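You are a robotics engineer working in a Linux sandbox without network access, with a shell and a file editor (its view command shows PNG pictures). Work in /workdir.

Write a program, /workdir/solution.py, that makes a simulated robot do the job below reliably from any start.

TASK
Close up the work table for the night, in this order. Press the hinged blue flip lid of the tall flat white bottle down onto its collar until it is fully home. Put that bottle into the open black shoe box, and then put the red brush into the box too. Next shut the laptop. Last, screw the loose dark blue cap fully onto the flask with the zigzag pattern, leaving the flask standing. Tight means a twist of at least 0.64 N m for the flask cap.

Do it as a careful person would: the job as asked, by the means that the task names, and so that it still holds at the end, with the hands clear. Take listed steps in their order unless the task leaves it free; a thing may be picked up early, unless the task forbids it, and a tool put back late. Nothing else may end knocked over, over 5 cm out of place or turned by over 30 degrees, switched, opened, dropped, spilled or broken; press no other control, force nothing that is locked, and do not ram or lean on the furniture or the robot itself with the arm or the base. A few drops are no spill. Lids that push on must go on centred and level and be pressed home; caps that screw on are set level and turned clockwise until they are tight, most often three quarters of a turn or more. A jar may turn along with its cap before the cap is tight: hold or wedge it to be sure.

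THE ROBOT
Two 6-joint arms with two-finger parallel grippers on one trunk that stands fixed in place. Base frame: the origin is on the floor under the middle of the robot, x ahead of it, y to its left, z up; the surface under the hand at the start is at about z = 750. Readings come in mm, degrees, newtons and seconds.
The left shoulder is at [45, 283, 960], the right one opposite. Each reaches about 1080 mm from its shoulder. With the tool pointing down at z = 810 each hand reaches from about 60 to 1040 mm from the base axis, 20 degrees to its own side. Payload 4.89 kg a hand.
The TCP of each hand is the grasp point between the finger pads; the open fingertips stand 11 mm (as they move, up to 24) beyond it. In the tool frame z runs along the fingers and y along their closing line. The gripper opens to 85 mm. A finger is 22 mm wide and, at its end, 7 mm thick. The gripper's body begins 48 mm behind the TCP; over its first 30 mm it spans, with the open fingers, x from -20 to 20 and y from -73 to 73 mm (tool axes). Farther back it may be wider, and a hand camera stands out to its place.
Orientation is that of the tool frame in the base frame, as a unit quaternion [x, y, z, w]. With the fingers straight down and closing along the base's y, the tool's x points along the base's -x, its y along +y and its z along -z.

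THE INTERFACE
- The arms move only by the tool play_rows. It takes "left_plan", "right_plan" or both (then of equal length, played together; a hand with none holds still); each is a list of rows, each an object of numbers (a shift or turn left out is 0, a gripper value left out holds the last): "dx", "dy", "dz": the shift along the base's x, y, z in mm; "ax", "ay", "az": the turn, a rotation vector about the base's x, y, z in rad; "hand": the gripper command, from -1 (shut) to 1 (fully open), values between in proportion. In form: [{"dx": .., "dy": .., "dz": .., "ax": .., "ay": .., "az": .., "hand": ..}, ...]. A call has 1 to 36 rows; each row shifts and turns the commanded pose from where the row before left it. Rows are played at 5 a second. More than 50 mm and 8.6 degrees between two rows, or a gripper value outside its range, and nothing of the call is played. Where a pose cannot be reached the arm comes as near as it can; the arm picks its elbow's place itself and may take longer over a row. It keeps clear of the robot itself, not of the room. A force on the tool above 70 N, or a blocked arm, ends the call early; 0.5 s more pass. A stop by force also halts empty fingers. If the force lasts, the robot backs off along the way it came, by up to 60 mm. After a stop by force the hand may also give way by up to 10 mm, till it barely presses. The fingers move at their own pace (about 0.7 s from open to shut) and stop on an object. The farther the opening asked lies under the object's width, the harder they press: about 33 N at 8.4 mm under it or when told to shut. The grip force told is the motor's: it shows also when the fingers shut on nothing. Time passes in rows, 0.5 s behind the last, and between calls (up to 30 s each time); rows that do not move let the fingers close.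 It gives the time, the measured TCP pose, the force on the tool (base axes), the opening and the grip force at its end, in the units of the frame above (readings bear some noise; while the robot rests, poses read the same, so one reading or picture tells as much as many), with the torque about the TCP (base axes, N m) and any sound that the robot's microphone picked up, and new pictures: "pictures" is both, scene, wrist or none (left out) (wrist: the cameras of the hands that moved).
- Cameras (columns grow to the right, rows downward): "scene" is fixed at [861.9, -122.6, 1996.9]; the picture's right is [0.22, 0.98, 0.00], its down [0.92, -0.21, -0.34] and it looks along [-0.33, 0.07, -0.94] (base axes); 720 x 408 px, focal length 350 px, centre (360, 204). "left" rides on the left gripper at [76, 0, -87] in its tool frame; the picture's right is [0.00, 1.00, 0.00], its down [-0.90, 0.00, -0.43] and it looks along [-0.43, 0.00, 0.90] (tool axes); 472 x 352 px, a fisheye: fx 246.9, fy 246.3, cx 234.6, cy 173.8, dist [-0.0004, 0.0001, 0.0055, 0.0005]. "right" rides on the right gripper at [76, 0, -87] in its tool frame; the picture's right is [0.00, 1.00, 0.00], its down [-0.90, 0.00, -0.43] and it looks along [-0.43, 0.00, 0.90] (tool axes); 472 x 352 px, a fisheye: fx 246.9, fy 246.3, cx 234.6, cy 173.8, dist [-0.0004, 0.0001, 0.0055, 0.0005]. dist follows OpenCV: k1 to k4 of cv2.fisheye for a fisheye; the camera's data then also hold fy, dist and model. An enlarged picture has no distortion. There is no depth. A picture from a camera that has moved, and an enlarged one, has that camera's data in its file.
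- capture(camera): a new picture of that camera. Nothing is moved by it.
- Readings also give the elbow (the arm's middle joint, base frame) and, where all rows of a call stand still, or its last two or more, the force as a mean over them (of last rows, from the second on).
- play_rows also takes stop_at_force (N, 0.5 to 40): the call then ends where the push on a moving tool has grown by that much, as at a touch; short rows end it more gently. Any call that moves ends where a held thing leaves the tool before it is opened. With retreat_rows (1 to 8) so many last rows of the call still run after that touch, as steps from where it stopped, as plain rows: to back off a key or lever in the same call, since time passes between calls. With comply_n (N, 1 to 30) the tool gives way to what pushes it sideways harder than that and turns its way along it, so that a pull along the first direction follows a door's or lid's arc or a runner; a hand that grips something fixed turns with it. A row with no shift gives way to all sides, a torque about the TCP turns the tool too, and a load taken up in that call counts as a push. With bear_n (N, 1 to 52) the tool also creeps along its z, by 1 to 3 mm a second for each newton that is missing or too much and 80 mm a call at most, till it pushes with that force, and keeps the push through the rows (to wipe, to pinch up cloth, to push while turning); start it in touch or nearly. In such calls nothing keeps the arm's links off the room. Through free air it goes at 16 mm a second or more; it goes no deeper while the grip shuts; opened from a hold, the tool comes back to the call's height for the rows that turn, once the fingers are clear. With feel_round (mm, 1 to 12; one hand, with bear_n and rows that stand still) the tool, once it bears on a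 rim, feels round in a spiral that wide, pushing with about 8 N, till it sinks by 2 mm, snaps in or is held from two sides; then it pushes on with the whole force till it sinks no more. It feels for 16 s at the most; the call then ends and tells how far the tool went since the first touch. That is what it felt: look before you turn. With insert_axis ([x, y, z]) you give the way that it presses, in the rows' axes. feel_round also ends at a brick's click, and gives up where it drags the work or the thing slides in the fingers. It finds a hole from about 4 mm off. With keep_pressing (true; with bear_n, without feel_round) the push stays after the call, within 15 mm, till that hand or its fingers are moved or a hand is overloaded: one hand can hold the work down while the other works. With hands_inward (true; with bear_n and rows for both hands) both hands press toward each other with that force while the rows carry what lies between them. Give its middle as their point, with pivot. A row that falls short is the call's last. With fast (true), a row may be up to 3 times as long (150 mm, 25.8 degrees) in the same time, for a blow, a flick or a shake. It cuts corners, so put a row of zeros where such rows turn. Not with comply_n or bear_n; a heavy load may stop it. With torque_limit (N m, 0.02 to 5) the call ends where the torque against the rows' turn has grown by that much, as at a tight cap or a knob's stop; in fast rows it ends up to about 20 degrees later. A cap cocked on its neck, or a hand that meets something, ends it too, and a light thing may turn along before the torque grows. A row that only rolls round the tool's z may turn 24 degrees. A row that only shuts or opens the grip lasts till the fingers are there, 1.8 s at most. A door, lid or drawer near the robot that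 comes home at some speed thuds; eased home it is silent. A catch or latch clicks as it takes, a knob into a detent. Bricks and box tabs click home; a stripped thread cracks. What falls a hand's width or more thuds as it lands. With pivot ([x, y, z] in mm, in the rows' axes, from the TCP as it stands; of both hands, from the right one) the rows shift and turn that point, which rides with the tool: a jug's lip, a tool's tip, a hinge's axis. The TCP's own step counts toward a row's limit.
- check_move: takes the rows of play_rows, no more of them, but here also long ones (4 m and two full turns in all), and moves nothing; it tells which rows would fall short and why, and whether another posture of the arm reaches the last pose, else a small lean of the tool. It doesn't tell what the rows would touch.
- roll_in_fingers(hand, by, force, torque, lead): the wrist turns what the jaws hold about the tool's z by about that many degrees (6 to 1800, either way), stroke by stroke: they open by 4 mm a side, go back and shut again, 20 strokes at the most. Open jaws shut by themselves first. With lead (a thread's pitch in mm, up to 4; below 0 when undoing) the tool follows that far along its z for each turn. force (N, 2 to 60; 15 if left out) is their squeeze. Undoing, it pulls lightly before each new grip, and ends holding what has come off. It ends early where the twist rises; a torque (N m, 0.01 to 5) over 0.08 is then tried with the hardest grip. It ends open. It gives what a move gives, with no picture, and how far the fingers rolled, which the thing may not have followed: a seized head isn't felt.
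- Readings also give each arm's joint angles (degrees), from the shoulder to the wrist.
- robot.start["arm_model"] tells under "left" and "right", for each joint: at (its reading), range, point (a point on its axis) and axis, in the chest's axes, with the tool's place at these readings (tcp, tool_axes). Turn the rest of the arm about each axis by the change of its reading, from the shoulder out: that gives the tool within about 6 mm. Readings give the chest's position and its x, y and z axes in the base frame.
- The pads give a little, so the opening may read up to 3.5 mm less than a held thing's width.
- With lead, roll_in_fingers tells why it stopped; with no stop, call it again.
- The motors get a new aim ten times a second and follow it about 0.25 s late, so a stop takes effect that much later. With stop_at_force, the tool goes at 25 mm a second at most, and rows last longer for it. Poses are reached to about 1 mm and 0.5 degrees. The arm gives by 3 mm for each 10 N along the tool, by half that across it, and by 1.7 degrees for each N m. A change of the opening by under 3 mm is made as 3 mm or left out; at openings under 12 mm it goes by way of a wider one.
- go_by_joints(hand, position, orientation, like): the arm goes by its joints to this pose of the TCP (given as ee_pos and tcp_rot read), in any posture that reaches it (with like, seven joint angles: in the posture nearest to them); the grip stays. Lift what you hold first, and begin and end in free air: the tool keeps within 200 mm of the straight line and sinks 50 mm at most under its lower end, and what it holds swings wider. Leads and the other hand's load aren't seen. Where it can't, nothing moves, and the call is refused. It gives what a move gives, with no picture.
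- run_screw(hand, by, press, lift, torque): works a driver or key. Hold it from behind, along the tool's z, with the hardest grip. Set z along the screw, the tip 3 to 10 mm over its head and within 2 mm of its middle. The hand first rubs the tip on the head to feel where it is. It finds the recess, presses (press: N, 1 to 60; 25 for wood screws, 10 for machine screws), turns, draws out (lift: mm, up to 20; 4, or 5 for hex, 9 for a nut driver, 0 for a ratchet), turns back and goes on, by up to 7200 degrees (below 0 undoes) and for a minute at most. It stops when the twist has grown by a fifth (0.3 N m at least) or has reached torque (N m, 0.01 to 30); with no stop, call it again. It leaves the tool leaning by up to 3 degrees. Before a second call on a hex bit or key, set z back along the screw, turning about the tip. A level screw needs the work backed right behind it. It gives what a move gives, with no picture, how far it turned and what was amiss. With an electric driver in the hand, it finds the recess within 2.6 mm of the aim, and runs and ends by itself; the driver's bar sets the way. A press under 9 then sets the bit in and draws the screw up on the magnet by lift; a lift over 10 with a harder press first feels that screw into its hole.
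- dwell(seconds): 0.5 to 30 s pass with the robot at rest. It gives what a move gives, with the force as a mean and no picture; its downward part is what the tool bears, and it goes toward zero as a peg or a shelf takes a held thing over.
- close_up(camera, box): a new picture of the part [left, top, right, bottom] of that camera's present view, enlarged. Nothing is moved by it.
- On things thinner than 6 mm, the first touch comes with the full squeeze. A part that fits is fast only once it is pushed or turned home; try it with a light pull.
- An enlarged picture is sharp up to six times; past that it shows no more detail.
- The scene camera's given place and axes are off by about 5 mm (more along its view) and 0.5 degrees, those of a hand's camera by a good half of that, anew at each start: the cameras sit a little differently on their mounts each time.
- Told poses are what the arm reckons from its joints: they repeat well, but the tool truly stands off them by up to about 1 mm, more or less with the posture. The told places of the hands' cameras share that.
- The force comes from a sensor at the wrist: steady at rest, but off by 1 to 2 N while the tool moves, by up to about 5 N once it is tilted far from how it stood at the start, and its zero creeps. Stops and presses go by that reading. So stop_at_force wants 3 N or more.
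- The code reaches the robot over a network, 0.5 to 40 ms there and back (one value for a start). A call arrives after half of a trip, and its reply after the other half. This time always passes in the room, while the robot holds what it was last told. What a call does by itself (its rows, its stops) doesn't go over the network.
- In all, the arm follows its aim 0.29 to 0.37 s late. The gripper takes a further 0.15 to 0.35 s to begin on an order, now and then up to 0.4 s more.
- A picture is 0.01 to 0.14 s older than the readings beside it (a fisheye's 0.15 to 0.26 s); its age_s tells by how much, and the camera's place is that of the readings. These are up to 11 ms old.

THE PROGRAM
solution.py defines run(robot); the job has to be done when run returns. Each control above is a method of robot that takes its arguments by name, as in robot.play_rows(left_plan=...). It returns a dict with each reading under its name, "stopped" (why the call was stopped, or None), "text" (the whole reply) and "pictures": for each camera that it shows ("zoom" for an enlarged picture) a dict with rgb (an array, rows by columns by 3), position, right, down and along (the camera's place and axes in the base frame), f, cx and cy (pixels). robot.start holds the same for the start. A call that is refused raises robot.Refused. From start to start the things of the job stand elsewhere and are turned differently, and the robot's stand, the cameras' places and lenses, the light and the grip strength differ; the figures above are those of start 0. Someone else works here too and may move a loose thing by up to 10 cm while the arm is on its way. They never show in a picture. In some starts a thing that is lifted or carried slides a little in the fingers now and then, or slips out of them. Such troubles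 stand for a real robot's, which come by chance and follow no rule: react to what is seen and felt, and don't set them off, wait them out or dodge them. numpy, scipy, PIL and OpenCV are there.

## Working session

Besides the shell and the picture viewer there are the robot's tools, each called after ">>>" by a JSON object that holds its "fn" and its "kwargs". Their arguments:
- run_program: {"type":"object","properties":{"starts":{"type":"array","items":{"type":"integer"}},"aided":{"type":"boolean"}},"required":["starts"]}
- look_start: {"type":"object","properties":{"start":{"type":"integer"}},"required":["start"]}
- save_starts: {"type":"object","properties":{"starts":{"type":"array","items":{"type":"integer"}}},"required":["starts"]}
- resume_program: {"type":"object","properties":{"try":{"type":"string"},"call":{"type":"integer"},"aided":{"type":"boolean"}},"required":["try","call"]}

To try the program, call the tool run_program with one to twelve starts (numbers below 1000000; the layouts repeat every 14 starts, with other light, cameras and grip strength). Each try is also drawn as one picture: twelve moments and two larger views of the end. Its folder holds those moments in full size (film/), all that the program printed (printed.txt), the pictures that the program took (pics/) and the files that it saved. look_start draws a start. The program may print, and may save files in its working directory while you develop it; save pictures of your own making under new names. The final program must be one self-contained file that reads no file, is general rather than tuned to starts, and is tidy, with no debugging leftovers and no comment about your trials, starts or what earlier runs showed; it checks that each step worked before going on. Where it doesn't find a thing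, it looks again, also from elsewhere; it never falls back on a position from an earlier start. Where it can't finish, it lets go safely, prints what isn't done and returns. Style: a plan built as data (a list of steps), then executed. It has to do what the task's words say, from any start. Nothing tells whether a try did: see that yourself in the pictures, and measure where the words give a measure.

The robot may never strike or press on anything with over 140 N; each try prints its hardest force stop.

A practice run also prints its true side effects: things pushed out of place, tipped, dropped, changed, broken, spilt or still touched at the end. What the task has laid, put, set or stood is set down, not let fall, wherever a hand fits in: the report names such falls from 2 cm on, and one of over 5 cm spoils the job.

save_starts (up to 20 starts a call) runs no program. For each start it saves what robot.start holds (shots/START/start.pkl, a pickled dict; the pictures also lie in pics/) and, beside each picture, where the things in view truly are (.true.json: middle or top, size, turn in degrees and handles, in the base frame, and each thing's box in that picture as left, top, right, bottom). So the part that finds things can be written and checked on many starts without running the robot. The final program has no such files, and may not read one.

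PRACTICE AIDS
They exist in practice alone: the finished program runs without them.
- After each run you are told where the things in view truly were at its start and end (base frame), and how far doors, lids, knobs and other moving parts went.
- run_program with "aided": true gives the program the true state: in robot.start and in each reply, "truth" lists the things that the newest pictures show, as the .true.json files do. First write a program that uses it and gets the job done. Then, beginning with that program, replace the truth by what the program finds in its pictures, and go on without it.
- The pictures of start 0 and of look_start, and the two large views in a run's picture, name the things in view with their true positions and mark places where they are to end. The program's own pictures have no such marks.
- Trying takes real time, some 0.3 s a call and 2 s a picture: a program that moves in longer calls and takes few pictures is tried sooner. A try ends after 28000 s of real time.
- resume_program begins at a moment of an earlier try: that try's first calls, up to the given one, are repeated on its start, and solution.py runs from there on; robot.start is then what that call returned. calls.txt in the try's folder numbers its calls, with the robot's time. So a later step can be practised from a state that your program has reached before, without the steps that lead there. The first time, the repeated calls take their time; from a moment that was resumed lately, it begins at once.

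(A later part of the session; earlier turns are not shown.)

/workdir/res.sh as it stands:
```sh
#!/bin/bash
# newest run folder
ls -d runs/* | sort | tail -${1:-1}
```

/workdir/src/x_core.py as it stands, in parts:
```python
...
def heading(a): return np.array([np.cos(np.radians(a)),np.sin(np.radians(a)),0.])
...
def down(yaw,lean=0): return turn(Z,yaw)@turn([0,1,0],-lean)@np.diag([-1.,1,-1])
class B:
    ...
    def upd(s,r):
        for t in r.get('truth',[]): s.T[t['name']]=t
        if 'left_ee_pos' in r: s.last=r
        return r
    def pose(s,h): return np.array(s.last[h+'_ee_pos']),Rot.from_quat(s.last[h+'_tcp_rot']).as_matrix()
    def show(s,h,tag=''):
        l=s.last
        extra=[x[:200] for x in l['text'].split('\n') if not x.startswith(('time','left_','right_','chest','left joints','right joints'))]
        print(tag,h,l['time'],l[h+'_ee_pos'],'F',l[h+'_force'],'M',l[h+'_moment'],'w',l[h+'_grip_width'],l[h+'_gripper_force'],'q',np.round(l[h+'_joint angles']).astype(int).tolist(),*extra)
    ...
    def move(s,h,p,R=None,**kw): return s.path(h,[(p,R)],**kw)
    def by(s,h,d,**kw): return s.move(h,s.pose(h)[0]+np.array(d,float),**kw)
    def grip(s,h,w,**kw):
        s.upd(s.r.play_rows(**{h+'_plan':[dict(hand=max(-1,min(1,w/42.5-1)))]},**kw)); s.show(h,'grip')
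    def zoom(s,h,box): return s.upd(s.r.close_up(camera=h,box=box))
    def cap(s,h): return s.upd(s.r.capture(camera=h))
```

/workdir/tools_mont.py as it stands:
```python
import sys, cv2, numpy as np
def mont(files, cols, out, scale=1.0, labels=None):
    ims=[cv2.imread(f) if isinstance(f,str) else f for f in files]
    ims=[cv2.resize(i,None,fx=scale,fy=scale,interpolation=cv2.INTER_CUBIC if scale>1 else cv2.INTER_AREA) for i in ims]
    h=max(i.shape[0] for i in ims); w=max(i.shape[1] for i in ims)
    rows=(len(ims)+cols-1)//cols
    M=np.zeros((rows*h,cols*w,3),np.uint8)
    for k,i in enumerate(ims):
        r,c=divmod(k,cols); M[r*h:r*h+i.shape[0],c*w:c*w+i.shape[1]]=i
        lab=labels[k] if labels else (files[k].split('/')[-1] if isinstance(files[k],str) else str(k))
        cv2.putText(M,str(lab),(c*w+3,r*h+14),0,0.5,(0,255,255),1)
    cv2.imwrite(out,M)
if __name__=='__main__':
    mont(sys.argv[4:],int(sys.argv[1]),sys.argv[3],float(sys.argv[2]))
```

```bash
cd /workdir; head -20 runs/008_start0/printed.txt | cut -c1-220; python3 tools_mont.py 4 0.75 tmp/m0.png $(ls runs/008_start0/pics/*.png | grep -v -e 000_ -e zoom| head -8)
```

```text
 right 3.1 [499.7, -349.4, 1049.4] F [-0.2, 0.0, 0.2] M [0.02, -0.03, 0.01] w 85.1 0.0 q [-8, -8, 0, 111, 103, 90, -98]
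 right 4.8 [501.4, -351.7, 858.5] F [-0.8, -0.4, 21.8] M [-1.71, -0.16, -0.08] w 85.1 0.1 q [-7, 7, 0, 129, 137, 93, -97]
 right 5.9 [502.1, -352.0, 856.1] F [0.1, 0.7, 0.8] M [-0.12, 0.0, 0.0] w 85.1 0.0 q [-7, 8, 0, 129, 138, 93, -97] stopped in row 1 (right hand): the force on the tool changed by as much as was asked; the commanded pose 
grip right 8.0 [501.9, -351.5, 856.9] F [0.1, 0.7, 0.0] M [-0.09, 0.02, 0.0] w 0.0 26.9 q [-7, 8, 0, 129, 138, 93, -97]
 right 9.5 [501.7, -351.6, 877.4] F [-0.2, 0.2, 0.3] M [-0.04, -0.05, 0.02] w 0.0 26.6 q [-7, 5, 0, 128, 134, 93, -97]
     [522.0, -465.0, 850.0] 49.0 tilt 0 [750.0, 950.0]     [500.0, -350.0, 761.0] 90.0 tilt 0 [750.0, 773.0]
 right 11.4 [502.4, -351.5, 1136.9] F [0.1, 0.5, 0.0] M [-0.08, 0.0, 0.01] w 0.0 26.8 q [-7, -9, 0, 100, 92, 93, -97]
 right 14.5 [561.9, -585.9, 1150.5] F [-0.3, 0.6, 0.5] M [-0.09, -0.06, 0.01] w 0.0 26.8 q [-33, 3, 0, 86, 89, 90, -33]
 left 18.2 [455.4, -350.0, 1060.4] F [1.9, -0.3, 1.5] M [0.14, 0.13, -0.16] w 85.1 0.1 q [52, 40, 0, 86, 194, 83, -3]
 left 19.9 [455.9, -350.9, 859.9] F [1.8, -0.5, 1.2] M [0.14, 0.12, -0.15] w 85.1 0.1 q [52, 59, 0, 86, 213, 82, -3]
 left 25.8 [520.0, -461.5, 859.6] F [1.8, 0.4, 1.9] M [0.17, 0.17, -0.2] w 85.1 0.1 q [53, 72, 0, 54, 194, 84, -3] heard: thud
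grip left 28.0 [520.1, -461.4, 859.7] F [1.7, 0.6, 2.2] M [0.19, 0.17, -0.19] w 73.3 32.4 q [53, 72, 0, 54, 194, 84, -3]
     [522.0, -465.0, 850.0] 49.0 tilt 0 [750.0, 950.0]     [500.0, -350.0, 761.0] 90.0 tilt 0 [750.0, 773.0]
 right 29.5 [521.7, -465.7, 1049.8] F [-0.3, -0.4, 0.4] M [0.06, -0.08, 0.02] w 0.0 26.6 q [-22, -5, 0, 108, 104, 90, -22]
 right 30.6 [522.4, -464.6, 984.8] F [-0.3, 0.3, 0.5] M [-0.04, -0.06, 0.02] w 0.0 27.1 q [-22, -2, 0, 116, 114, 90, -22]
     [522.0, -465.0, 850.0] 49.0 tilt 0 [750.0, 950.0]     [500.0, -350.0, 761.0] 90.0 tilt 0 [750.0, 773.0]
 right 33.3 [522.4, -464.5, 945.4] F [-0.3, 1.0, 0.4] M [-0.14, -0.06, 0.02] w 0.0 26.4 q [-22, 1, 0, 119, 120, 90, -22]
     [522.0, -465.0, 850.0] 49.0 tilt 0 [750.0, 950.0]     [500.0, -350.0, 761.0] 90.0 tilt 0 [750.0, 773.0]
feel right 51.8 [525.8, -461.7, 928.8] F [-4.7, -1.0, 7.5] M [0.18, -0.26, 0.12] w 0.0 26.6 q [-22, 2, 0, 121, 123, 90, -22] the right tool went since the first touch: [2.8, 2.7, 0.5]
     [524.0, -464.0, 850.0] 49.0 tilt 1 [750.0, 951.0]     [500.0, -350.0, 761.0] 90.0 tilt 0 [750.0, 773.0]
```

View /workdir/tmp/m0.png

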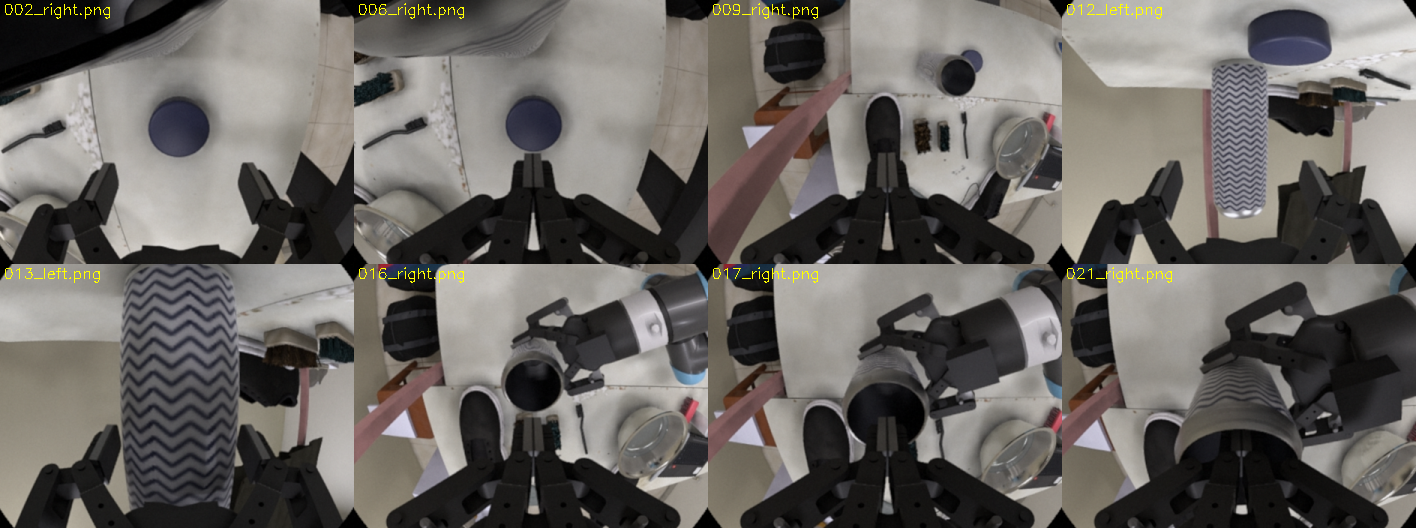

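```bash
cd /workdir; cat > src/e5.py <<'E'
def run(robot):
    b=B(robot)
    def st():
        for n in ('zigzag-patterned flask','flask cap'):
            t=b.T.get(n)
            if t: print('    ',t['centre'],t['yaw'],'tilt',t['tilt'],t['foot_top_z'],end='')
        print()
    fl=np.array(b.T['zigzag-patterned flask']['centre']); cp=np.array([450,-350,761.])
    b.move('right',[350,-750,1200],down(0))
    h='left'
    b.move(h,[cp[0],cp[1],1100],down(0))
    b.move(h,[cp[0],cp[1],850],pictures='wrist'); b.move(h,[cp[0],cp[1],773],stop_at_force=5)
    b.grip(h,0); b.by(h,[0,0,20],still=3,pictures='wrist'); st()
    b.by(h,[0,0,300]); b.move(h,[fl[0]+40,fl[1]+150,1150],down(-90),pictures='wrist')
    h='right'; A=105; R=down(A,68); g=np.array([fl[0],fl[1],860.])-heading(A)*3
    b.move(h,[480,-400,1150],down(A))
    b.move(h,g-heading(A)*130+Z*200,R); b.move(h,g-heading(A)*130,pictures='wrist'); b.move(h,g,stop_at_force=4)
    b.grip(h,0); st()
    h='left'
    b.move(h,[fl[0],fl[1],1050],down(60),pictures='wrist'); b.move(h,[fl[0],fl[1],985],pictures='wrist'); st()
    b.zoom('scene',[230,100,330,250])
    b.by(h,[0,0,-40],stop_at_force=4,step=4); st()
    b.upd(robot.play_rows(left_plan=[dict(dx=0)]*5,bear_n=10,feel_round=4,pictures='wrist')); b.show(h,'feel'); st()
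    for i in range(12):
        b.upd(robot.play_rows(left_plan=[dict(az=-0.13)]*4+[dict(dx=0)]*2,bear_n=8,torque_limit=0.5)); b.show(h,'turn'); st()
        if b.last['stopped'] or b.last['left_joint angles'][6]<-140: break
    b.upd(robot.roll_in_fingers(hand='left',by=900,force=30,torque=0.9,lead=3)); b.show(h,'roll'); b.show('right'); st()
    b.by(h,[0,0,80],pictures='wrist'); st()
    b.zoom('scene',[230,100,330,250])
    b.grip('right',85); b.by('right',-heading(A)*120,pictures='wrist'); st()
E
cat src/x_core.py src/e5.py > solution.py
```

```text
(no output)
```

>>> {"fn": "run_program", "kwargs": {"starts": [7], "aided": true}}

```text
start 7: the program ran to its end; ended at 106 s after 32 calls; force stops 0; side effects: none; picture: runs/009_start7/film.png
truly, at the start (base frame, mm): cream cleaner flip lid middle [309.0, 92.0, 974.0], turned to 110.0 degrees (shut 0.0, open 150.0); cream cleaner middle [339.0, 94.0, 853.0], turned 93.0 degrees; shoe box middle [398.0, 338.0, 808.0], turned -44.0 degrees; red sole brush middle [676.0, 9.0, 770.0], turned 78.0 degrees; laptop lid middle [728.0, 268.0, 866.0], turned to 111.0 degrees (shut 0.0, open 111.0); zigzag-patterned flask middle [470.0, -91.0, 850.0], turned -54.0 degrees; foam cleaner pump middle [646.0, 77.0, 908.0], slid to -0.0 (shut 0.0, open 13.0); steel bowl middle [687.0, -144.0, 798.0], turned 90.0 degrees; pump collar middle [650.0, 79.0, 823.0], turned -60.0 degrees
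truly, at the end (base frame, mm): cream cleaner flip lid middle [309.0, 92.0, 974.0], turned to 110.0 degrees (shut 0.0, open 150.0); cream cleaner middle [339.0, 94.0, 853.0], turned 93.0 degrees; shoe box middle [398.0, 338.0, 808.0], turned -44.0 degrees; red sole brush middle [676.0, 9.0, 770.0], turned 78.0 degrees; laptop lid middle [728.0, 268.0, 866.0], turned to 111.0 degrees (shut 0.0, open 111.0); zigzag-patterned flask middle [470.0, -92.0, 850.0], turned -51.0 degrees; flask cap middle [470.0, -92.0, 962.0], turned 152.0 degrees; steel bowl middle [687.0, -144.0, 798.0], turned 90.0 degrees; narrow detail brush middle [682.0, -327.0, 755.0], turned 107.0 degrees; stiff nylon shoe brush middle [675.0, -408.0, 768.0], turned 99.0 degrees; foam cleaner pump middle [646.0, 77.0, 908.0], slid to -0.0 (shut 0.0, open 13.0); pump collar middle [650.0, 79.0, 823.0], turned -60.0 degrees; horsehair shoe brush middle [671.0, -476.0, 772.0], turned 99.0 degrees; foam cleaner bottle middle [650.0, 79.0, 812.0], turned -60.0 degrees; long-handled scouring brush middle [832.0, 38.0, 767.0], turned 83.0 degrees; tongue of the black left trainer middle [698.0, -581.0, 838.0], turned to -0.0 degrees (shut 0.0, open 50.0)
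truly, parts that move: cream cleaner flip lid turns from 0 (shut) to 150 (open) degrees: 110 at the start, 110 to 110 on the way, 110 at the end; laptop lid turns from 0 (shut) to 111 (open) degrees: 111 at the start, 111 to 111 on the way, 111 at the end; foam cleaner pump slides from 0 (shut) to 13 (open) mm: -0 at the start, -0 to -0 on the way, -0 at the end; tongue of the black left trainer turns from 0 (shut) to 50 (open) degrees: -0 at the start, -0 to -0 on the way, -0 at the end; laptop esc key slides from 0 (shut) to 2 (open) mm: -0 at the start, -0 to -0 on the way, -0 at the end; laptop grave key slides from 0 (shut) to 2 (open) mm: -0 at the start, -0 to -0 on the way, -0 at the end
ft 68.0 [470.7, -91.4, 980.8] F [-2.5, 0.7, 6.4] M [-0.31, 0.63, 0.08] w 64.0 29.0 q [39, 24, 0, 85, 109, 90, -20]
     [470.0, -91.0, 850.0] -53.0 tilt 0 [750.0, 950.0]     [471.0, -91.0, 965.0] 31.0 tilt 0 [953.0, 976.0]
turn left 69.9 [470.5, -91.5, 980.4] F [-5.4, 2.0, 7.7] M [-0.05, 0.07, 0.04] w 64.0 28.9 q [39, 24, 0, 85, 109, 90, -50]
     [470.0, -91.0, 850.0] -53.0 tilt 0 [750.0, 950.0]     [471.0, -91.0, 964.0] 1.0 tilt 0 [953.0, 976.0]
turn left 71.7 [470.4, -91.6, 980.1] F [-3.3, 0.4, 6.4] M [0.02, 0.26, 0.03] w 64.0 29.3 q [40, 24, 0, 85, 109, 90, -79]
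     [470.0, -91.0, 850.0] -52.0 tilt 0 [750.0, 950.0]     [471.0, -91.0, 964.0] -29.0 tilt 0 [952.0, 975.0]
turn left 73.6 [470.6, -91.4, 979.8] F [-4.8, 1.1, 9.0] M [0.03, 0.06, 0.05] w 64.0 29.0 q [39, 24, 0, 85, 109, 90, -109]
     [470.0, -91.0, 850.0] -52.0 tilt 0 [750.0, 950.0]     [471.0, -91.0, 964.0] -58.0 tilt 0 [952.0, 975.0]
turn left 75.4 [470.5, -90.9, 979.4] F [-5.1, 0.7, 8.9] M [0.2, 0.1, 0.02] w 64.0 29.8 q [39, 24, 0, 85, 109, 90, -139]
     [471.0, -91.0, 850.0] -52.0 tilt 0 [750.0, 950.0]     [471.0, -91.0, 963.0] -88.0 tilt 0 [952.0, 975.0]
turn left 77.3 [470.7, -91.1, 979.1] F [-5.1, 1.3, 9.0] M [-0.01, 0.01, 0.05] w 64.0 28.7 q [39, 24, 0, 85, 109, 90, -169]
     [471.0, -91.0, 850.0] -52.0 tilt 0 [750.0, 950.0]     [471.0, -91.0, 963.0] -118.0 tilt 0 [951.0, 975.0]
roll left 102.2 [471.0, -90.2, 978.9] F [-1.0, 0.8, -0.2] M [-0.14, -0.15, 0.0] w 78.8 0.1 q [39, 24, 0, 85, 109, 89, -82] fingers rolled: 84.0 strokes: 3 stopped: the twist at the wrist rose to the torque asked for
 right 102.2 [470.4, -94.2, 859.8] F [0.1, -0.8, 1.1] M [-0.01, 0.01, 0.1] w 72.4 29.3 q [-3, 25, 0, 124, 112, 28, -130] fingers rolled: 84.0 strokes: 3 stopped: the twist at the wrist rose to the torque asked for
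     [470.0, -92.0, 850.0] -51.0 tilt 0 [750.0, 950.0]     [470.0, -92.0, 962.0] 152.0 tilt 0 [950.0, 973.0]
 left 103.2 [470.6, -90.1, 1058.7] F [-0.1, 0.5, -0.3] M [-0.08, -0.03, -0.02] w 78.8 0.1 q [39, 21, 0, 77, 98, 89, -82]
     [470.0, -92.0, 850.0] -51.0 tilt 0 [750.0, 950.0]     [470.0, -92.0, 962.0] 152.0 tilt 0 [950.0, 973.0]
grip right 104.5 [470.4, -94.2, 859.8] F [0.3, -1.0, 0.6] M [-0.03, 0.02, 0.06] w 84.8 0.1 q [-3, 25, 0, 124, 112, 28, -130]
 right 105.7 [501.7, -210.0, 859.9] F [0.9, -0.6, 0.5] M [-0.04, 0.09, 0.16] w 84.8 0.1 q [-16, 26, 0, 118, 92, 37, -148]
     [470.0, -92.0, 850.0] -51.0 tilt 0 [750.0, 950.0]     [470.0, -92.0, 962.0] 152.0 tilt 0 [950.0, 973.0]
```

```bash
cd /workdir; d=$(./res.sh); cut -c1-330 $d/printed.txt | sed 's/stopped in row.*asked;.*/STOP/'; python3 tools_mont.py 4 0.75 tmp/m0.png $(ls $d/pics/*.png | grep -v -e 000_ -e zoom| head -9);  python3 tools_mont.py 2 0.9 tmp/m1.png $d/pics/*zoom.png
```

```text
 right 3.5 [350.2, -750.5, 1200.1] F [0.1, 0.6, -0.2] M [-0.06, 0.02, -0.01] w 85.2 0.1 q [-66, -9, 0, 90, 81, 90, -67]
 left 7.2 [452.1, -312.0, 1106.9] F [-0.4, 0.0, 0.3] M [-0.04, -0.04, 0.02] w 85.2 0.0 q [52, 61, 0, 1, 62, 90, 52] left hand out of reach, approached as far as the arm can: row 14 (row 14: joint 3 at its end (1 is at the shoulder); short by 39.0 mm and 0.0 degrees)
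 left 9.1 [449.4, -349.8, 850.4] F [-0.4, 0.3, 0.5] M [-0.05, -0.04, 0.0] w 85.2 0.0 q [54, 60, 0, 42, 102, 90, 54]
 left 12.8 [450.2, -349.6, 772.9] F [0.1, 0.3, 0.6] M [-0.03, 0.02, 0.03] w 85.2 0.0 q [54, 64, 0, 46, 110, 90, 54]
grip left 14.9 [450.2, -349.6, 773.1] F [0.3, 0.2, 0.4] M [-0.03, 0.05, 0.03] w 64.8 31.2 q [54, 64, 0, 46, 110, 90, 54]
 left 16.4 [450.5, -349.7, 792.5] F [-0.1, 0.4, 0.7] M [-0.06, -0.02, -0.01] w 64.8 31.0 q [54, 63, 0, 45, 108, 90, 54]
     [470.0, -91.0, 850.0] -54.0 tilt 0 [750.0, 950.0]     [450.0, -350.0, 781.0] 90.0 tilt 0 [769.0, 793.0]
 left 18.3 [449.8, -348.8, 1043.4] F [-0.4, 0.0, 0.2] M [0.0, -0.05, -0.01] w 64.0 28.8 q [54, 66, 0, 1, 68, 90, 54] left hand out of reach, approached as far as the arm can: row 6 (row 6: joint 3 at its end (1 is at the shoulder); short by 7.0 mm and 0.0 degrees)
 left 21.4 [509.9, 59.3, 1149.6] F [-0.7, 0.2, 0.0] M [-0.05, -0.1, 0.02] w 64.0 28.8 q [25, 10, 0, 79, 88, 90, -65]
 right 24.9 [480.1, -399.8, 1148.7] F [0.7, -0.1, -0.3] M [0.02, 0.08, 0.02] w 85.2 0.0 q [-16, -12, 0, 100, 87, 90, -120]
 right 27.3 [504.3, -220.0, 1061.2] F [0.2, -0.3, -0.2] M [0.04, 0.03, 0.08] w 85.2 0.1 q [-18, 8, 0, 105, 60, 38, -149]
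 right 28.9 [504.2, -219.5, 859.6] F [0.2, -1.0, 0.0] M [0.04, 0.03, 0.06] w 85.2 0.1 q [-17, 26, 0, 117, 90, 38, -149]
 right 34.8 [470.3, -94.2, 859.5] F [0.3, -0.7, 0.2] M [0.01, 0.01, 0.08] w 85.2 0.0 q [-3, 25, 0, 124, 112, 28, -130]
grip right 36.7 [470.5, -94.2, 859.7] F [0.2, -0.3, 0.1] M [0.01, 0.01, 0.06] w 72.8 30.9 q [-3, 25, 0, 124, 112, 28, -130]
     [470.0, -91.0, 850.0] -53.0 tilt 0 [750.0, 950.0]     [510.0, 59.0, 1133.0] 0.0 tilt 0 [1122.0, 1145.0]
 left 41.1 [469.5, -90.7, 1050.7] F [0.0, 0.2, 0.0] M [-0.02, -0.01, 0.0] w 64.0 28.9 q [40, 21, 0, 78, 99, 90, 99]
 left 42.2 [470.1, -90.8, 985.1] F [0.0, 0.7, 0.1] M [-0.11, 0.0, 0.0] w 64.0 28.9 q [39, 24, 0, 84, 108, 90, 99]
     [470.0, -91.0, 850.0] -53.0 tilt 0 [750.0, 950.0]     [470.0, -91.0, 969.0] 150.0 tilt 0 [957.0, 981.0]
 left 43.4 [470.2, -90.9, 982.1] F [-1.0, 0.8, 1.2] M [-0.16, -0.12, 0.0] w 64.0 28.8 q [39, 24, 0, 85, 108, 90, 99] STOP
     [470.0, -91.0, 850.0] -53.0 tilt 0 [750.0, 950.0]     [470.0, -91.0, 966.0] 150.0 tilt 0 [954.0, 978.0]
feel left 60.6 [471.0, -91.0, 982.2] F [-3.0, 1.9, 8.6] M [-0.02, 0.07, -0.03] w 64.0 28.8 q [39, 24, 0, 85, 108, 90, 99] the left tool went since the first touch: [0.7, -0.3, 0.1]
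     [470.0, -91.0, 850.0] -52.0 tilt 0 [750.0, 950.0]     [471.0, -91.0, 966.0] 150.0 tilt 0 [954.0, 978.0]
turn left 62.5 [471.1, -90.8, 981.8] F [-3.6, 1.0, 9.4] M [-0.08, 0.01, 0.08] w 64.0 28.7 q [39, 24, 0, 85, 108, 90, 70]
     [470.0, -91.0, 850.0] -53.0 tilt 0 [750.0, 950.0]     [471.0, -91.0, 966.0] 121.0 tilt 0 [954.0, 977.0]
turn left 64.3 [470.7, -91.2, 981.3] F [-3.1, 1.5, 8.8] M [-0.08, 0.1, 0.06] w 64.0 28.5 q [39, 24, 0, 85, 109, 90, 40]
     [470.0, -91.0, 850.0] -53.0 tilt 0 [750.0, 950.0]     [471.0, -91.0, 965.0] 91.0 tilt 0 [954.0, 977.0]
turn left 66.2 [471.0, -91.5, 981.0] F [-3.9, 1.5, 7.0] M [-0.12, 0.03, 0.07] w 64.0 28.5 q [39, 24, 0, 85, 109, 90, 10]
     [470.0, -91.0, 850.0] -53.0 tilt 0 [750.0, 950.0]     [471.0, -91.0, 965.0] 61.0 tilt 0 [953.0, 977.0]
turn left 68.0 [470.7, -91.4, 980.8] F [-2.5, 0.7, 6.4] M [-0.31, 0.63, 0.08] w 64.0 29.0 q [39, 24, 0, 85, 109, 90, -20]
     [470.0, -91.0, 850.0] -53.0 tilt 0 [750.0, 950.0]     [471.0, -91.0, 965.0] 31.0 tilt 0 [953.0, 976.0]
turn left 69.9 [470.5, -91.5, 980.4] F [-5.4, 2.0, 7.7] M [-0.05, 0.07, 0.04] w 64.0 28.9 q [39, 24, 0, 85, 109, 90, -50]
     [470.0, -91.0, 850.0] -53.0 tilt 0 [750.0, 950.0]     [471.0, -91.0, 964.0] 1.0 tilt 0 [953.0, 976.0]
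turn left 71.7 [470.4, -91.6, 980.1] F [-3.3, 0.4, 6.4] M [0.02, 0.26, 0.03] w 64.0 29.3 q [40, 24, 0, 85, 109, 90, -79]
     [470.0, -91.0, 850.0] -52.0 tilt 0 [750.0, 950.0]     [471.0, -91.0, 964.0] -29.0 tilt 0 [952.0, 975.0]
turn left 73.6 [470.6, -91.4, 979.8] F [-4.8, 1.1, 9.0] M [0.03, 0.06, 0.05] w 64.0 29.0 q [39, 24, 0, 85, 109, 90, -109]
     [470.0, -91.0, 850.0] -52.0 tilt 0 [750.0, 950.0]     [471.0, -91.0, 964.0] -58.0 tilt 0 [952.0, 975.0]
turn left 75.4 [470.5, -90.9, 979.4] F [-5.1, 0.7, 8.9] M [0.2, 0.1, 0.02] w 64.0 29.8 q [39, 24, 0, 85, 109, 90, -139]
     [471.0, -91.0, 850.0] -52.0 tilt 0 [750.0, 950.0]     [471.0, -91.0, 963.0] -88.0 tilt 0 [952.0, 975.0]
turn left 77.3 [470.7, -91.1, 979.1] F [-5.1, 1.3, 9.0] M [-0.01, 0.01, 0.05] w 64.0 28.7 q [39, 24, 0, 85, 109, 90, -169]
     [471.0, -91.0, 850.0] -52.0 tilt 0 [750.0, 950.0]     [471.0, -91.0, 963.0] -118.0 tilt 0 [951.0, 975.0]
roll left 102.2 [471.0, -90.2, 978.9] F [-1.0, 0.8, -0.2] M [-0.14, -0.15, 0.0] w 78.8 0.1 q [39, 24, 0, 85, 109, 89, -82] fingers rolled: 84.0 strokes: 3 stopped: the twist at the wrist rose to the torque asked for
 right 102.2 [470.4, -94.2, 859.8] F [0.1, -0.8, 1.1] M [-0.01, 0.01, 0.1] w 72.4 29.3 q [-3, 25, 0, 124, 112, 28, -130] fingers rolled: 84.0 strokes: 3 stopped: the twist at the wrist rose to the torque asked for
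     [470.0, -92.0, 850.0] -51.0 tilt 0 [750.0, 950.0]     [470.0, -92.0, 962.0] 152.0 tilt 0 [950.0, 973.0]
 left 103.2 [470.6, -90.1, 1058.7] F [-0.1, 0.5, -0.3] M [-0.08, -0.03, -0.02] w 78.8 0.1 q [39, 21, 0, 77, 98, 89, -82]
     [470.0, -92.0, 850.0] -51.0 tilt 0 [750.0, 950.0]     [470.0, -92.0, 962.0] 152.0 tilt 0 [950.0, 973.0]
grip right 104.5 [470.4, -94.2, 859.8] F [0.3, -1.0, 0.6] M [-0.03, 0.02, 0.06] w 84.8 0.1 q [-3, 25, 0, 124, 112, 28, -130]
 right 105.7 [501.7, -210.0, 859.9] F [0.9, -0.6, 0.5] M [-0.04, 0.09, 0.16] w 84.8 0.1 q [-16, 26, 0, 118, 92, 37, -148]
     [470.0, -92.0, 850.0] -51.0 tilt 0 [750.0, 950.0]     [470.0, -92.0, 962.0] 152.0 tilt 0 [950.0, 973.0]
```

View /workdir/tmp/m0.png

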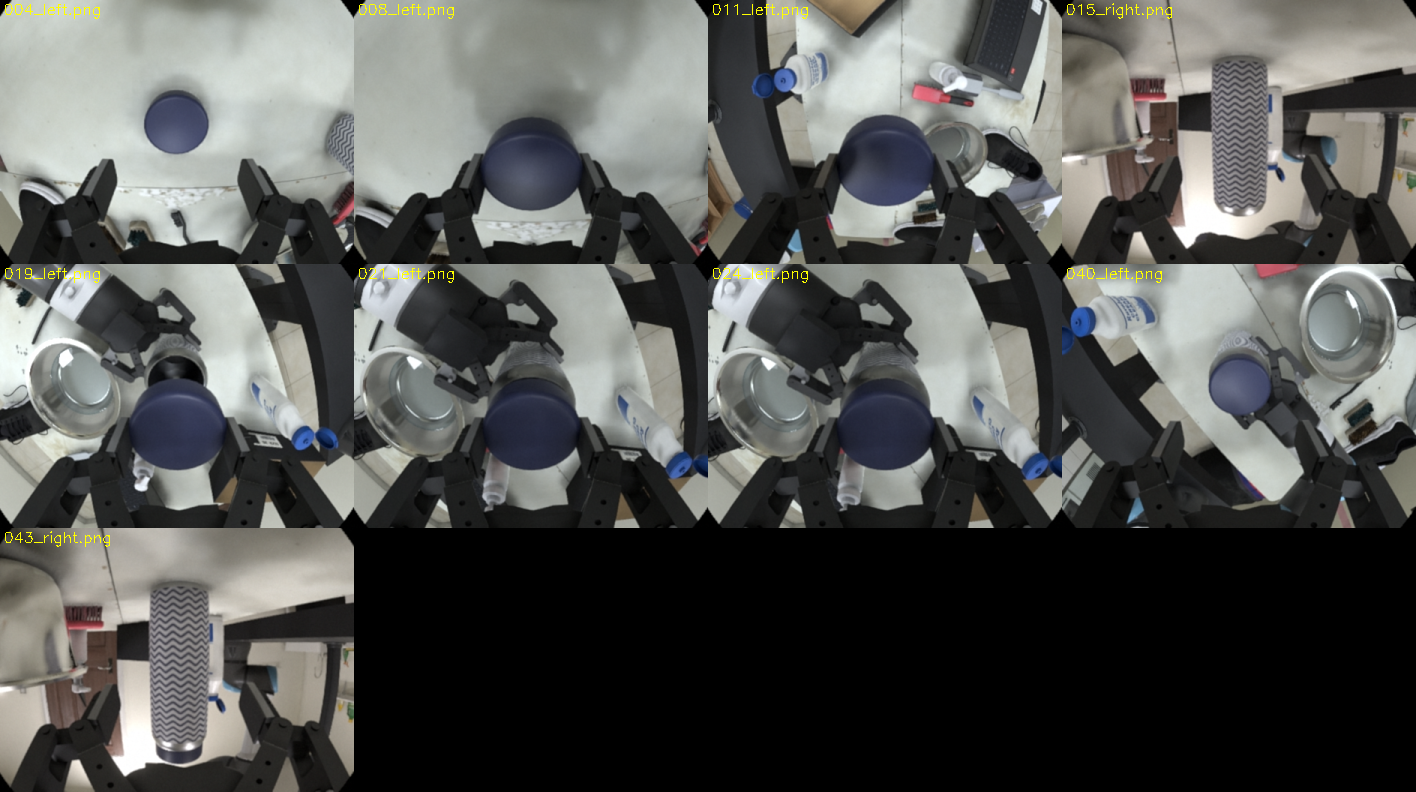

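View /workdir/tmp/m1.png

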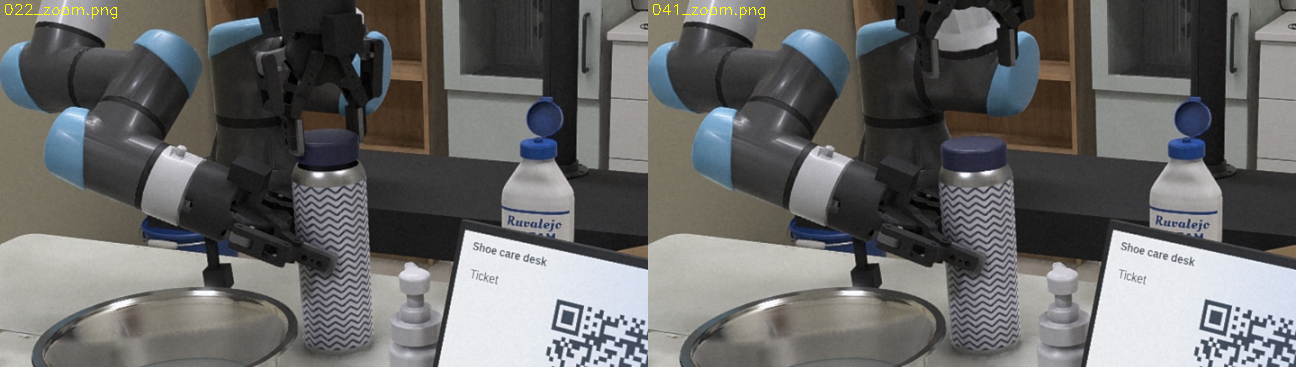

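```bash
cd /workdir; sed -n 13,19p runs/009_start7/calls.txt; cat > src/e6.py <<'E'
def run(robot):
    b=B(robot); h='left'
    def st():
        t=b.T['flask cap']; u=b.T['zigzag-patterned flask']; print('    cap',t['centre'],t['yaw'],'tilt',t['tilt'],t['foot_top_z'],'flask',u['centre'],u['tilt'])
    def sh(tag): l=b.last; print(tag,l['left_ee_pos'],l['left_force'],l['left_moment'],l.get('heard',''),(l['stopped'] or '')[:40])
    b.show=lambda *a:None
    p,R=b.pose(h); p=np.array([470,-91,992.])
    for off in (9,6,4,2.5):
        b.move(h,p+[off,0,0],R,pictures='wrist')
        b.by(h,[0,0,-25],stop_at_force=4,step=4); sh('off %s touch'%off); st()
        b.upd(robot.play_rows(left_plan=[dict(dx=0)]*4,bear_n=8)); sh('bear'); st()
        b.upd(robot.play_rows(left_plan=[dict(az=-0.13)]*8+[dict(dx=0)]*2,bear_n=8,torque_limit=0.5)); sh('turned'); st()
        b.by(h,[0,0,12],step=2,stop_at_force=12); sh('pull'); st()
        if b.last['stopped']: break
        b.by(h,[0,0,8])
E
cat src/x_core.py src/e6.py > solution.py
```

```text
13 36.7 s play_rows
14 41.1 s play_rows
15 42.2 s play_rows
16 42.2 s close_up
17 43.4 s play_rows
18 60.6 s play_rows
19 62.5 s play_rows
```

>>> {"fn": "resume_program", "kwargs": {"try": "runs/009_start7", "call": 14, "aided": true}}

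```text
start 7: the program ran to its end; ended at 83 s after 24 calls; force stops 0; side effects: flask is still touched; flask/cap is still touched; picture: runs/010_start7/film.png
truly, at the start (base frame, mm): cream cleaner flip lid middle [309.0, 92.0, 974.0], turned to 110.0 degrees (shut 0.0, open 150.0); cream cleaner middle [339.0, 94.0, 853.0], turned 93.0 degrees; shoe box middle [398.0, 338.0, 808.0], turned -44.0 degrees; red sole brush middle [676.0, 9.0, 770.0], turned 78.0 degrees; laptop lid middle [728.0, 268.0, 866.0], turned to 111.0 degrees (shut 0.0, open 111.0); zigzag-patterned flask middle [470.0, -91.0, 850.0], turned -54.0 degrees; foam cleaner pump middle [646.0, 77.0, 908.0], slid to -0.0 (shut 0.0, open 13.0); steel bowl middle [687.0, -144.0, 798.0], turned 90.0 degrees; pump collar middle [650.0, 79.0, 823.0], turned -60.0 degrees
truly, at the end (base frame, mm): cream cleaner flip lid middle [309.0, 92.0, 974.0], turned to 110.0 degrees (shut 0.0, open 150.0); cream cleaner middle [339.0, 94.0, 853.0], turned 93.0 degrees; shoe box middle [398.0, 338.0, 808.0], turned -44.0 degrees; red sole brush middle [676.0, 9.0, 770.0], turned 78.0 degrees; laptop lid middle [728.0, 268.0, 866.0], turned to 111.0 degrees (shut 0.0, open 111.0); zigzag-patterned flask middle [470.0, -91.0, 850.0], turned -53.0 degrees; flask cap middle [471.0, -92.0, 979.0], turned 91.0 degrees; steel bowl middle [687.0, -144.0, 798.0], turned 90.0 degrees; pump collar middle [650.0, 79.0, 823.0], turned -60.0 degrees; foam cleaner pump middle [646.0, 77.0, 908.0], slid to -0.0 (shut 0.0, open 13.0); foam cleaner bottle middle [650.0, 79.0, 812.0], turned -60.0 degrees; narrow detail brush middle [682.0, -327.0, 755.0], turned 107.0 degrees; long-handled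 scouring brush middle [832.0, 38.0, 767.0], turned 83.0 degrees; laptop esc key middle [769.0, 120.0, 765.0], slid to -0.0 (shut 0.0, open 2.0); stiff nylon shoe brush middle [675.0, -408.0, 768.0], turned 99.0 degrees; laptop grave key middle [784.0, 115.0, 765.0], slid to -0.0 (shut 0.0, open 2.0)
truly, parts that move: cream cleaner flip lid turns from 0 (shut) to 150 (open) degrees: 110 at the start, 110 to 110 on the way, 110 at the end; laptop lid turns from 0 (shut) to 111 (open) degrees: 111 at the start, 111 to 111 on the way, 111 at the end; foam cleaner pump slides from 0 (shut) to 13 (open) mm: -0 at the start, -0 to -0 on the way, -0 at the end; tongue of the black left trainer turns from 0 (shut) to 50 (open) degrees: -0 at the start, -0 to -0 on the way, -0 at the end; laptop esc key slides from 0 (shut) to 2 (open) mm: -0 at the start, -0 to -0 on the way, -0 at the end; laptop grave key slides from 0 (shut) to 2 (open) mm: -0 at the start, -0 to -0 on the way, -0 at the end
3.0] flask [470.0, -91.0, 850.0] 0
bear [480.1, -91.1, 977.8] [-2.0, 1.0, 7.5] [0.0, -0.12, 0.07]  
    cap [480.0, -91.0, 961.0] 150.0 tilt 0 [950.0, 973.0] flask [470.0, -91.0, 850.0] 0
turned [480.3, -91.6, 977.5] [1.3, 0.4, 8.5] [-0.29, -0.03, 0.06]  
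    cap [480.0, -91.0, 961.0] 91.0 tilt 0 [950.0, 973.0] flask [470.0, -91.0, 850.0] 0
pull [479.1, -90.7, 985.9] [-0.5, 0.4, -0.5] [-0.07, -0.07, -0.01]  
    cap [479.0, -91.0, 970.0] 91.0 tilt 0 [958.0, 981.0] flask [470.0, -91.0, 850.0] 0
off 6 touch [476.1, -91.1, 977.6] [0.1, 0.4, 1.3] [-0.07, 0.01, 0.0]  stopped in row 6 (left hand): the force 
    cap [476.0, -91.0, 962.0] 150.0 tilt 0 [950.0, 973.0] flask [470.0, -91.0, 850.0] 0
bear [476.4, -91.3, 977.4] [-1.3, 1.8, 9.1] [-0.08, -0.01, 0.0]  
    cap [476.0, -92.0, 962.0] 150.0 tilt 0 [950.0, 973.0] flask [470.0, -91.0, 850.0] 0
turned [477.2, -91.4, 977.6] [1.9, -0.3, 7.3] [-0.11, -0.11, 0.03]  
    cap [477.0, -91.0, 961.0] 91.0 tilt 0 [950.0, 973.0] flask [470.0, -91.0, 850.0] 0
pull [476.3, -90.9, 985.4] [-0.5, 0.3, -0.8] [-0.05, -0.07, 0.0]  
    cap [476.0, -91.0, 969.0] 91.0 tilt 0 [958.0, 981.0] flask [470.0, -91.0, 850.0] 0
off 4 touch [473.9, -91.4, 978.0] [-1.3, 0.7, 1.6] [-0.07, -0.12, 0.0]  stopped in row 6 (left hand): the force 
    cap [474.0, -92.0, 962.0] 150.0 tilt 1 [950.0, 974.0] flask [470.0, -91.0, 850.0] 0
bear [474.0, -91.2, 977.7] [-1.6, 0.5, 7.9] [-0.14, -0.19, -0.06]  
    cap [474.0, -92.0, 962.0] 150.0 tilt 0 [950.0, 973.0] flask [470.0, -91.0, 850.0] 0
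turned [474.9, -91.5, 977.8] [0.8, 0.7, 7.7] [-0.24, -0.08, 0.03]  
    cap [475.0, -91.0, 961.0] 90.0 tilt 0 [950.0, 973.0] flask [470.0, -91.0, 850.0] 0
pull [474.1, -90.7, 985.7] [-0.9, 0.5, -0.6] [-0.09, -0.12, -0.01]  
    cap [474.0, -91.0, 969.0] 90.0 tilt 1 [958.0, 981.0] flask [470.0, -91.0, 850.0] 0
off 2.5 touch [472.7, -91.7, 982.1] [-0.6, 0.5, 0.8] [-0.09, -0.1, 0.02]  stopped in row 5 (left hand): the force 
    cap [472.0, -92.0, 966.0] 150.0 tilt 0 [954.0, 978.0] flask [470.0, -91.0, 850.0] 0
bear [472.9, -91.9, 981.9] [-1.3, 1.2, 8.3] [-0.12, -0.15, -0.01]  
    cap [473.0, -92.0, 966.0] 150.0 tilt 0 [954.0, 977.0] flask [470.0, -91.0, 850.0] 0
turned [472.9, -92.3, 977.6] [2.0, 0.0, 7.6] [-0.18, -0.08, 0.06]  
    cap [473.0, -92.0, 961.0] 91.0 tilt 0 [950.0, 973.0] flask [470.0, -91.0, 850.0] 0
pull [471.9, -91.7, 985.8] [-0.6, 0.7, -0.3] [-0.11, -0.09, -0.02]  
    cap [471.0, -92.0, 972.0] 91.0 tilt 0 [960.0, 983.0] flask [470.0, -91.0, 850.0] 0
```

```bash
cd /workdir; cat > src/e7.py <<'E'
def run(robot):
    b=B(robot); b.show=lambda *a:None; out=[]
    def keep(r,tag): out.append((tag,r['pictures'],dict(b.last)))
    b.move('right',[520,-150,1150],down(0))
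    b.move('left',[520,250,1250],down(-90,64.5))
    b.move('left',[520,200,1270],pictures='wrist')
    for yaw,w in ((0,85),(90,85),(90,58),(90,37),(90,0)):
        b.grip('right',w); b.move('right',[520,-150,1150],down(yaw)); keep(b.zoom('left',[130,70,340,280]),(yaw,w))
    b.move('right',[400,-600,1200],down(0))
    b.move('left',[520,150,1200],down(-11))
    b.move('left',[490,60,1000],down(-11,50)); keep(b.zoom('left',[150,20,330,200]),'pump')
    b.move('left',[700,30,1000],down(-11,0)); keep(b.zoom('left',[150,20,330,200]),'pump')
    b.move('left',[780,230,1080],down(-15,10)); keep(b.cap('left'),'laptop')
    for t in b.T.values(): print(t['name'],t['centre'],t.get('size'),t.get('yaw'))
    pickle.dump(out,open('data.pkl','wb'))
E
cat src/x_core.py src/e7.py > solution.py
```

```text
(no output)
```

>>> {"fn": "run_program", "kwargs": {"starts": [5], "aided": true}}

```text
start 5: the program ran to its end; ended at 32 s after 26 calls; force stops 0; side effects: none; picture: runs/011_start5/film.png
truly, at the start (base frame, mm): cream cleaner flip lid middle [389.0, -5.0, 974.0], turned to 110.0 degrees (shut 0.0, open 150.0); cream cleaner middle [415.0, 11.0, 853.0], turned 121.0 degrees; shoe box middle [397.0, 332.0, 808.0], turned -172.0 degrees; red sole brush middle [676.0, 9.0, 770.0], turned 78.0 degrees; laptop lid middle [728.0, 268.0, 866.0], turned to 111.0 degrees (shut 0.0, open 111.0); zigzag-patterned flask middle [376.0, -235.0, 850.0], turned -119.0 degrees; foam cleaner pump middle [646.0, 77.0, 908.0], slid to -0.0 (shut 0.0, open 13.0); pump collar middle [650.0, 79.0, 823.0], turned -60.0 degrees; steel bowl middle [687.0, -144.0, 798.0], turned 90.0 degrees; foam cleaner bottle middle [650.0, 79.0, 812.0], turned -60.0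 degrees; flask cap middle [450.0, -350.0, 761.0], turned 90.0 degrees; narrow detail brush middle [682.0, -327.0, 755.0], turned 107.0 degrees
truly, at the end (base frame, mm): cream cleaner flip lid middle [389.0, -5.0, 974.0], turned to 110.0 degrees (shut 0.0, open 150.0); cream cleaner middle [415.0, 11.0, 853.0], turned 121.0 degrees; shoe box middle [397.0, 332.0, 808.0], turned -172.0 degrees; red sole brush middle [676.0, 9.0, 770.0], turned 78.0 degrees; laptop lid middle [728.0, 268.0, 866.0], turned to 111.0 degrees (shut 0.0, open 111.0); zigzag-patterned flask middle [376.0, -235.0, 850.0], turned -119.0 degrees; foam cleaner pump middle [646.0, 77.0, 908.0], slid to -0.0 (shut 0.0, open 13.0); pump collar middle [650.0, 79.0, 823.0], turned -60.0 degrees; laptop f six key middle [799.0, 229.0, 765.0], slid to -0.0 (shut 0.0, open 2.0); laptop f five key middle [794.0, 211.0, 765.0], slid to -0.0 (shut 0.0, open 2.0); laptop f seven key middle [804.0, 247.0, 765.0], slid to -0.0 (shut 0.0, open 2.0); laptop six key middle [814.0, 224.0, 765.0], slid to -0.0 (shut 0.0, open 2.0); laptop five key middle [809.0, 206.0, 765.0], slid to -0.0 (shut 0.0, open 2.0); laptop f four key middle [789.0, 192.0, 765.0], slid to -0.0 (shut 0.0, open 2.0); laptop seven key middle [819.0, 243.0, 765.0], slid to -0.0 (shut 0.0, open 2.0); laptop f eight key middle [809.0, 265.0, 765.0], slid to -0.0 (shut 0.0, open 2.0)
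truly, parts that move: cream cleaner flip lid turns from 0 (shut) to 150 (open) degrees: 110 at the start, 110 to 110 on the way, 110 at the end; laptop lid turns from 0 (shut) to 111 (open) degrees: 111 at the start, 111 to 111 on the way, 111 at the end; foam cleaner pump slides from 0 (shut) to 13 (open) mm: -0 at the start, -0 to -0 on the way, -0 at the end; laptop grave key slides from 0 (shut) to 2 (open) mm: -0 at the start, -0 to -0 on the way, -0 at the end; laptop one key slides from 0 (shut) to 2 (open) mm: -0 at the start, -0 to -0 on the way, -0 at the end; laptop f three key slides from 0 (shut) to 2 (open) mm: -0 at the start, -0 to -0 on the way, -0 at the end; laptop two key slides from 0 (shut) to 2 (open) mm: -0 at the start, -0 to -0 on the way, -0 at the end; laptop tab key slides from 0 (shut) to 2 (open) mm: -0 at the start, -0 to -0 on the way, -0 at the end
cream cleaner flip lid [389.0, -5.0, 974.0] None None
cream cleaner [415.0, 11.0, 853.0] [80.0, 46.0, 205.0] 121.0
shoe box [397.0, 332.0, 808.0] [311.0, 191.0, 116.0] -172.0
red sole brush [676.0, 9.0, 770.0] [37.0, 192.0, 40.0] 78.0
laptop lid [728.0, 268.0, 866.0] None None
zigzag-patterned flask [376.0, -235.0, 850.0] [74.0, 74.0, 200.0] -119.0
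foam cleaner pump [646.0, 77.0, 908.0] None None
pump collar [650.0, 79.0, 823.0] [44.0, 44.0, 132.0] -60.0
steel bowl [687.0, -144.0, 798.0] [226.0, 223.0, 96.0] 90.0
foam cleaner bottle [650.0, 79.0, 812.0] [49.0, 49.0, 124.0] -60.0
flask cap [450.0, -350.0, 761.0] [66.0, 66.0, 23.0] 90.0
narrow detail brush [682.0, -327.0, 755.0] [16.0, 172.0, 10.0] 107.0
long-handled scouring brush [832.0, 38.0, 767.0] [62.0, 280.0, 37.0] 83.0
laptop grave key [784.0, 115.0, 765.0] None None
laptop one key [789.0, 134.0, 765.0] None None
laptop f three key [784.0, 174.0, 765.0] None None
laptop two key [794.0, 152.0, 765.0] None None
laptop tab key [804.0, 115.0, 765.0] None None
laptop caps key [824.0, 112.0, 765.0] None None
laptop esc key [769.0, 120.0, 765.0] None None
laptop f one key [774.0, 138.0, 765.0] None None
laptop f six key [799.0, 229.0, 765.0] None None
laptop f five key [794.0, 211.0, 765.0] None None
laptop f seven key [804.0, 247.0, 765.0] None None
laptop six key [814.0, 224.0, 765.0] None None
laptop five key [809.0, 206.0, 765.0] None None
laptop seven key [819.0, 243.0, 765.0] None None
laptop f eight key [809.0, 265.0, 765.0] None None
laptop four key [804.0, 188.0, 765.0] None None
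laptop f four key [789.0, 192.0, 765.0] None None
```

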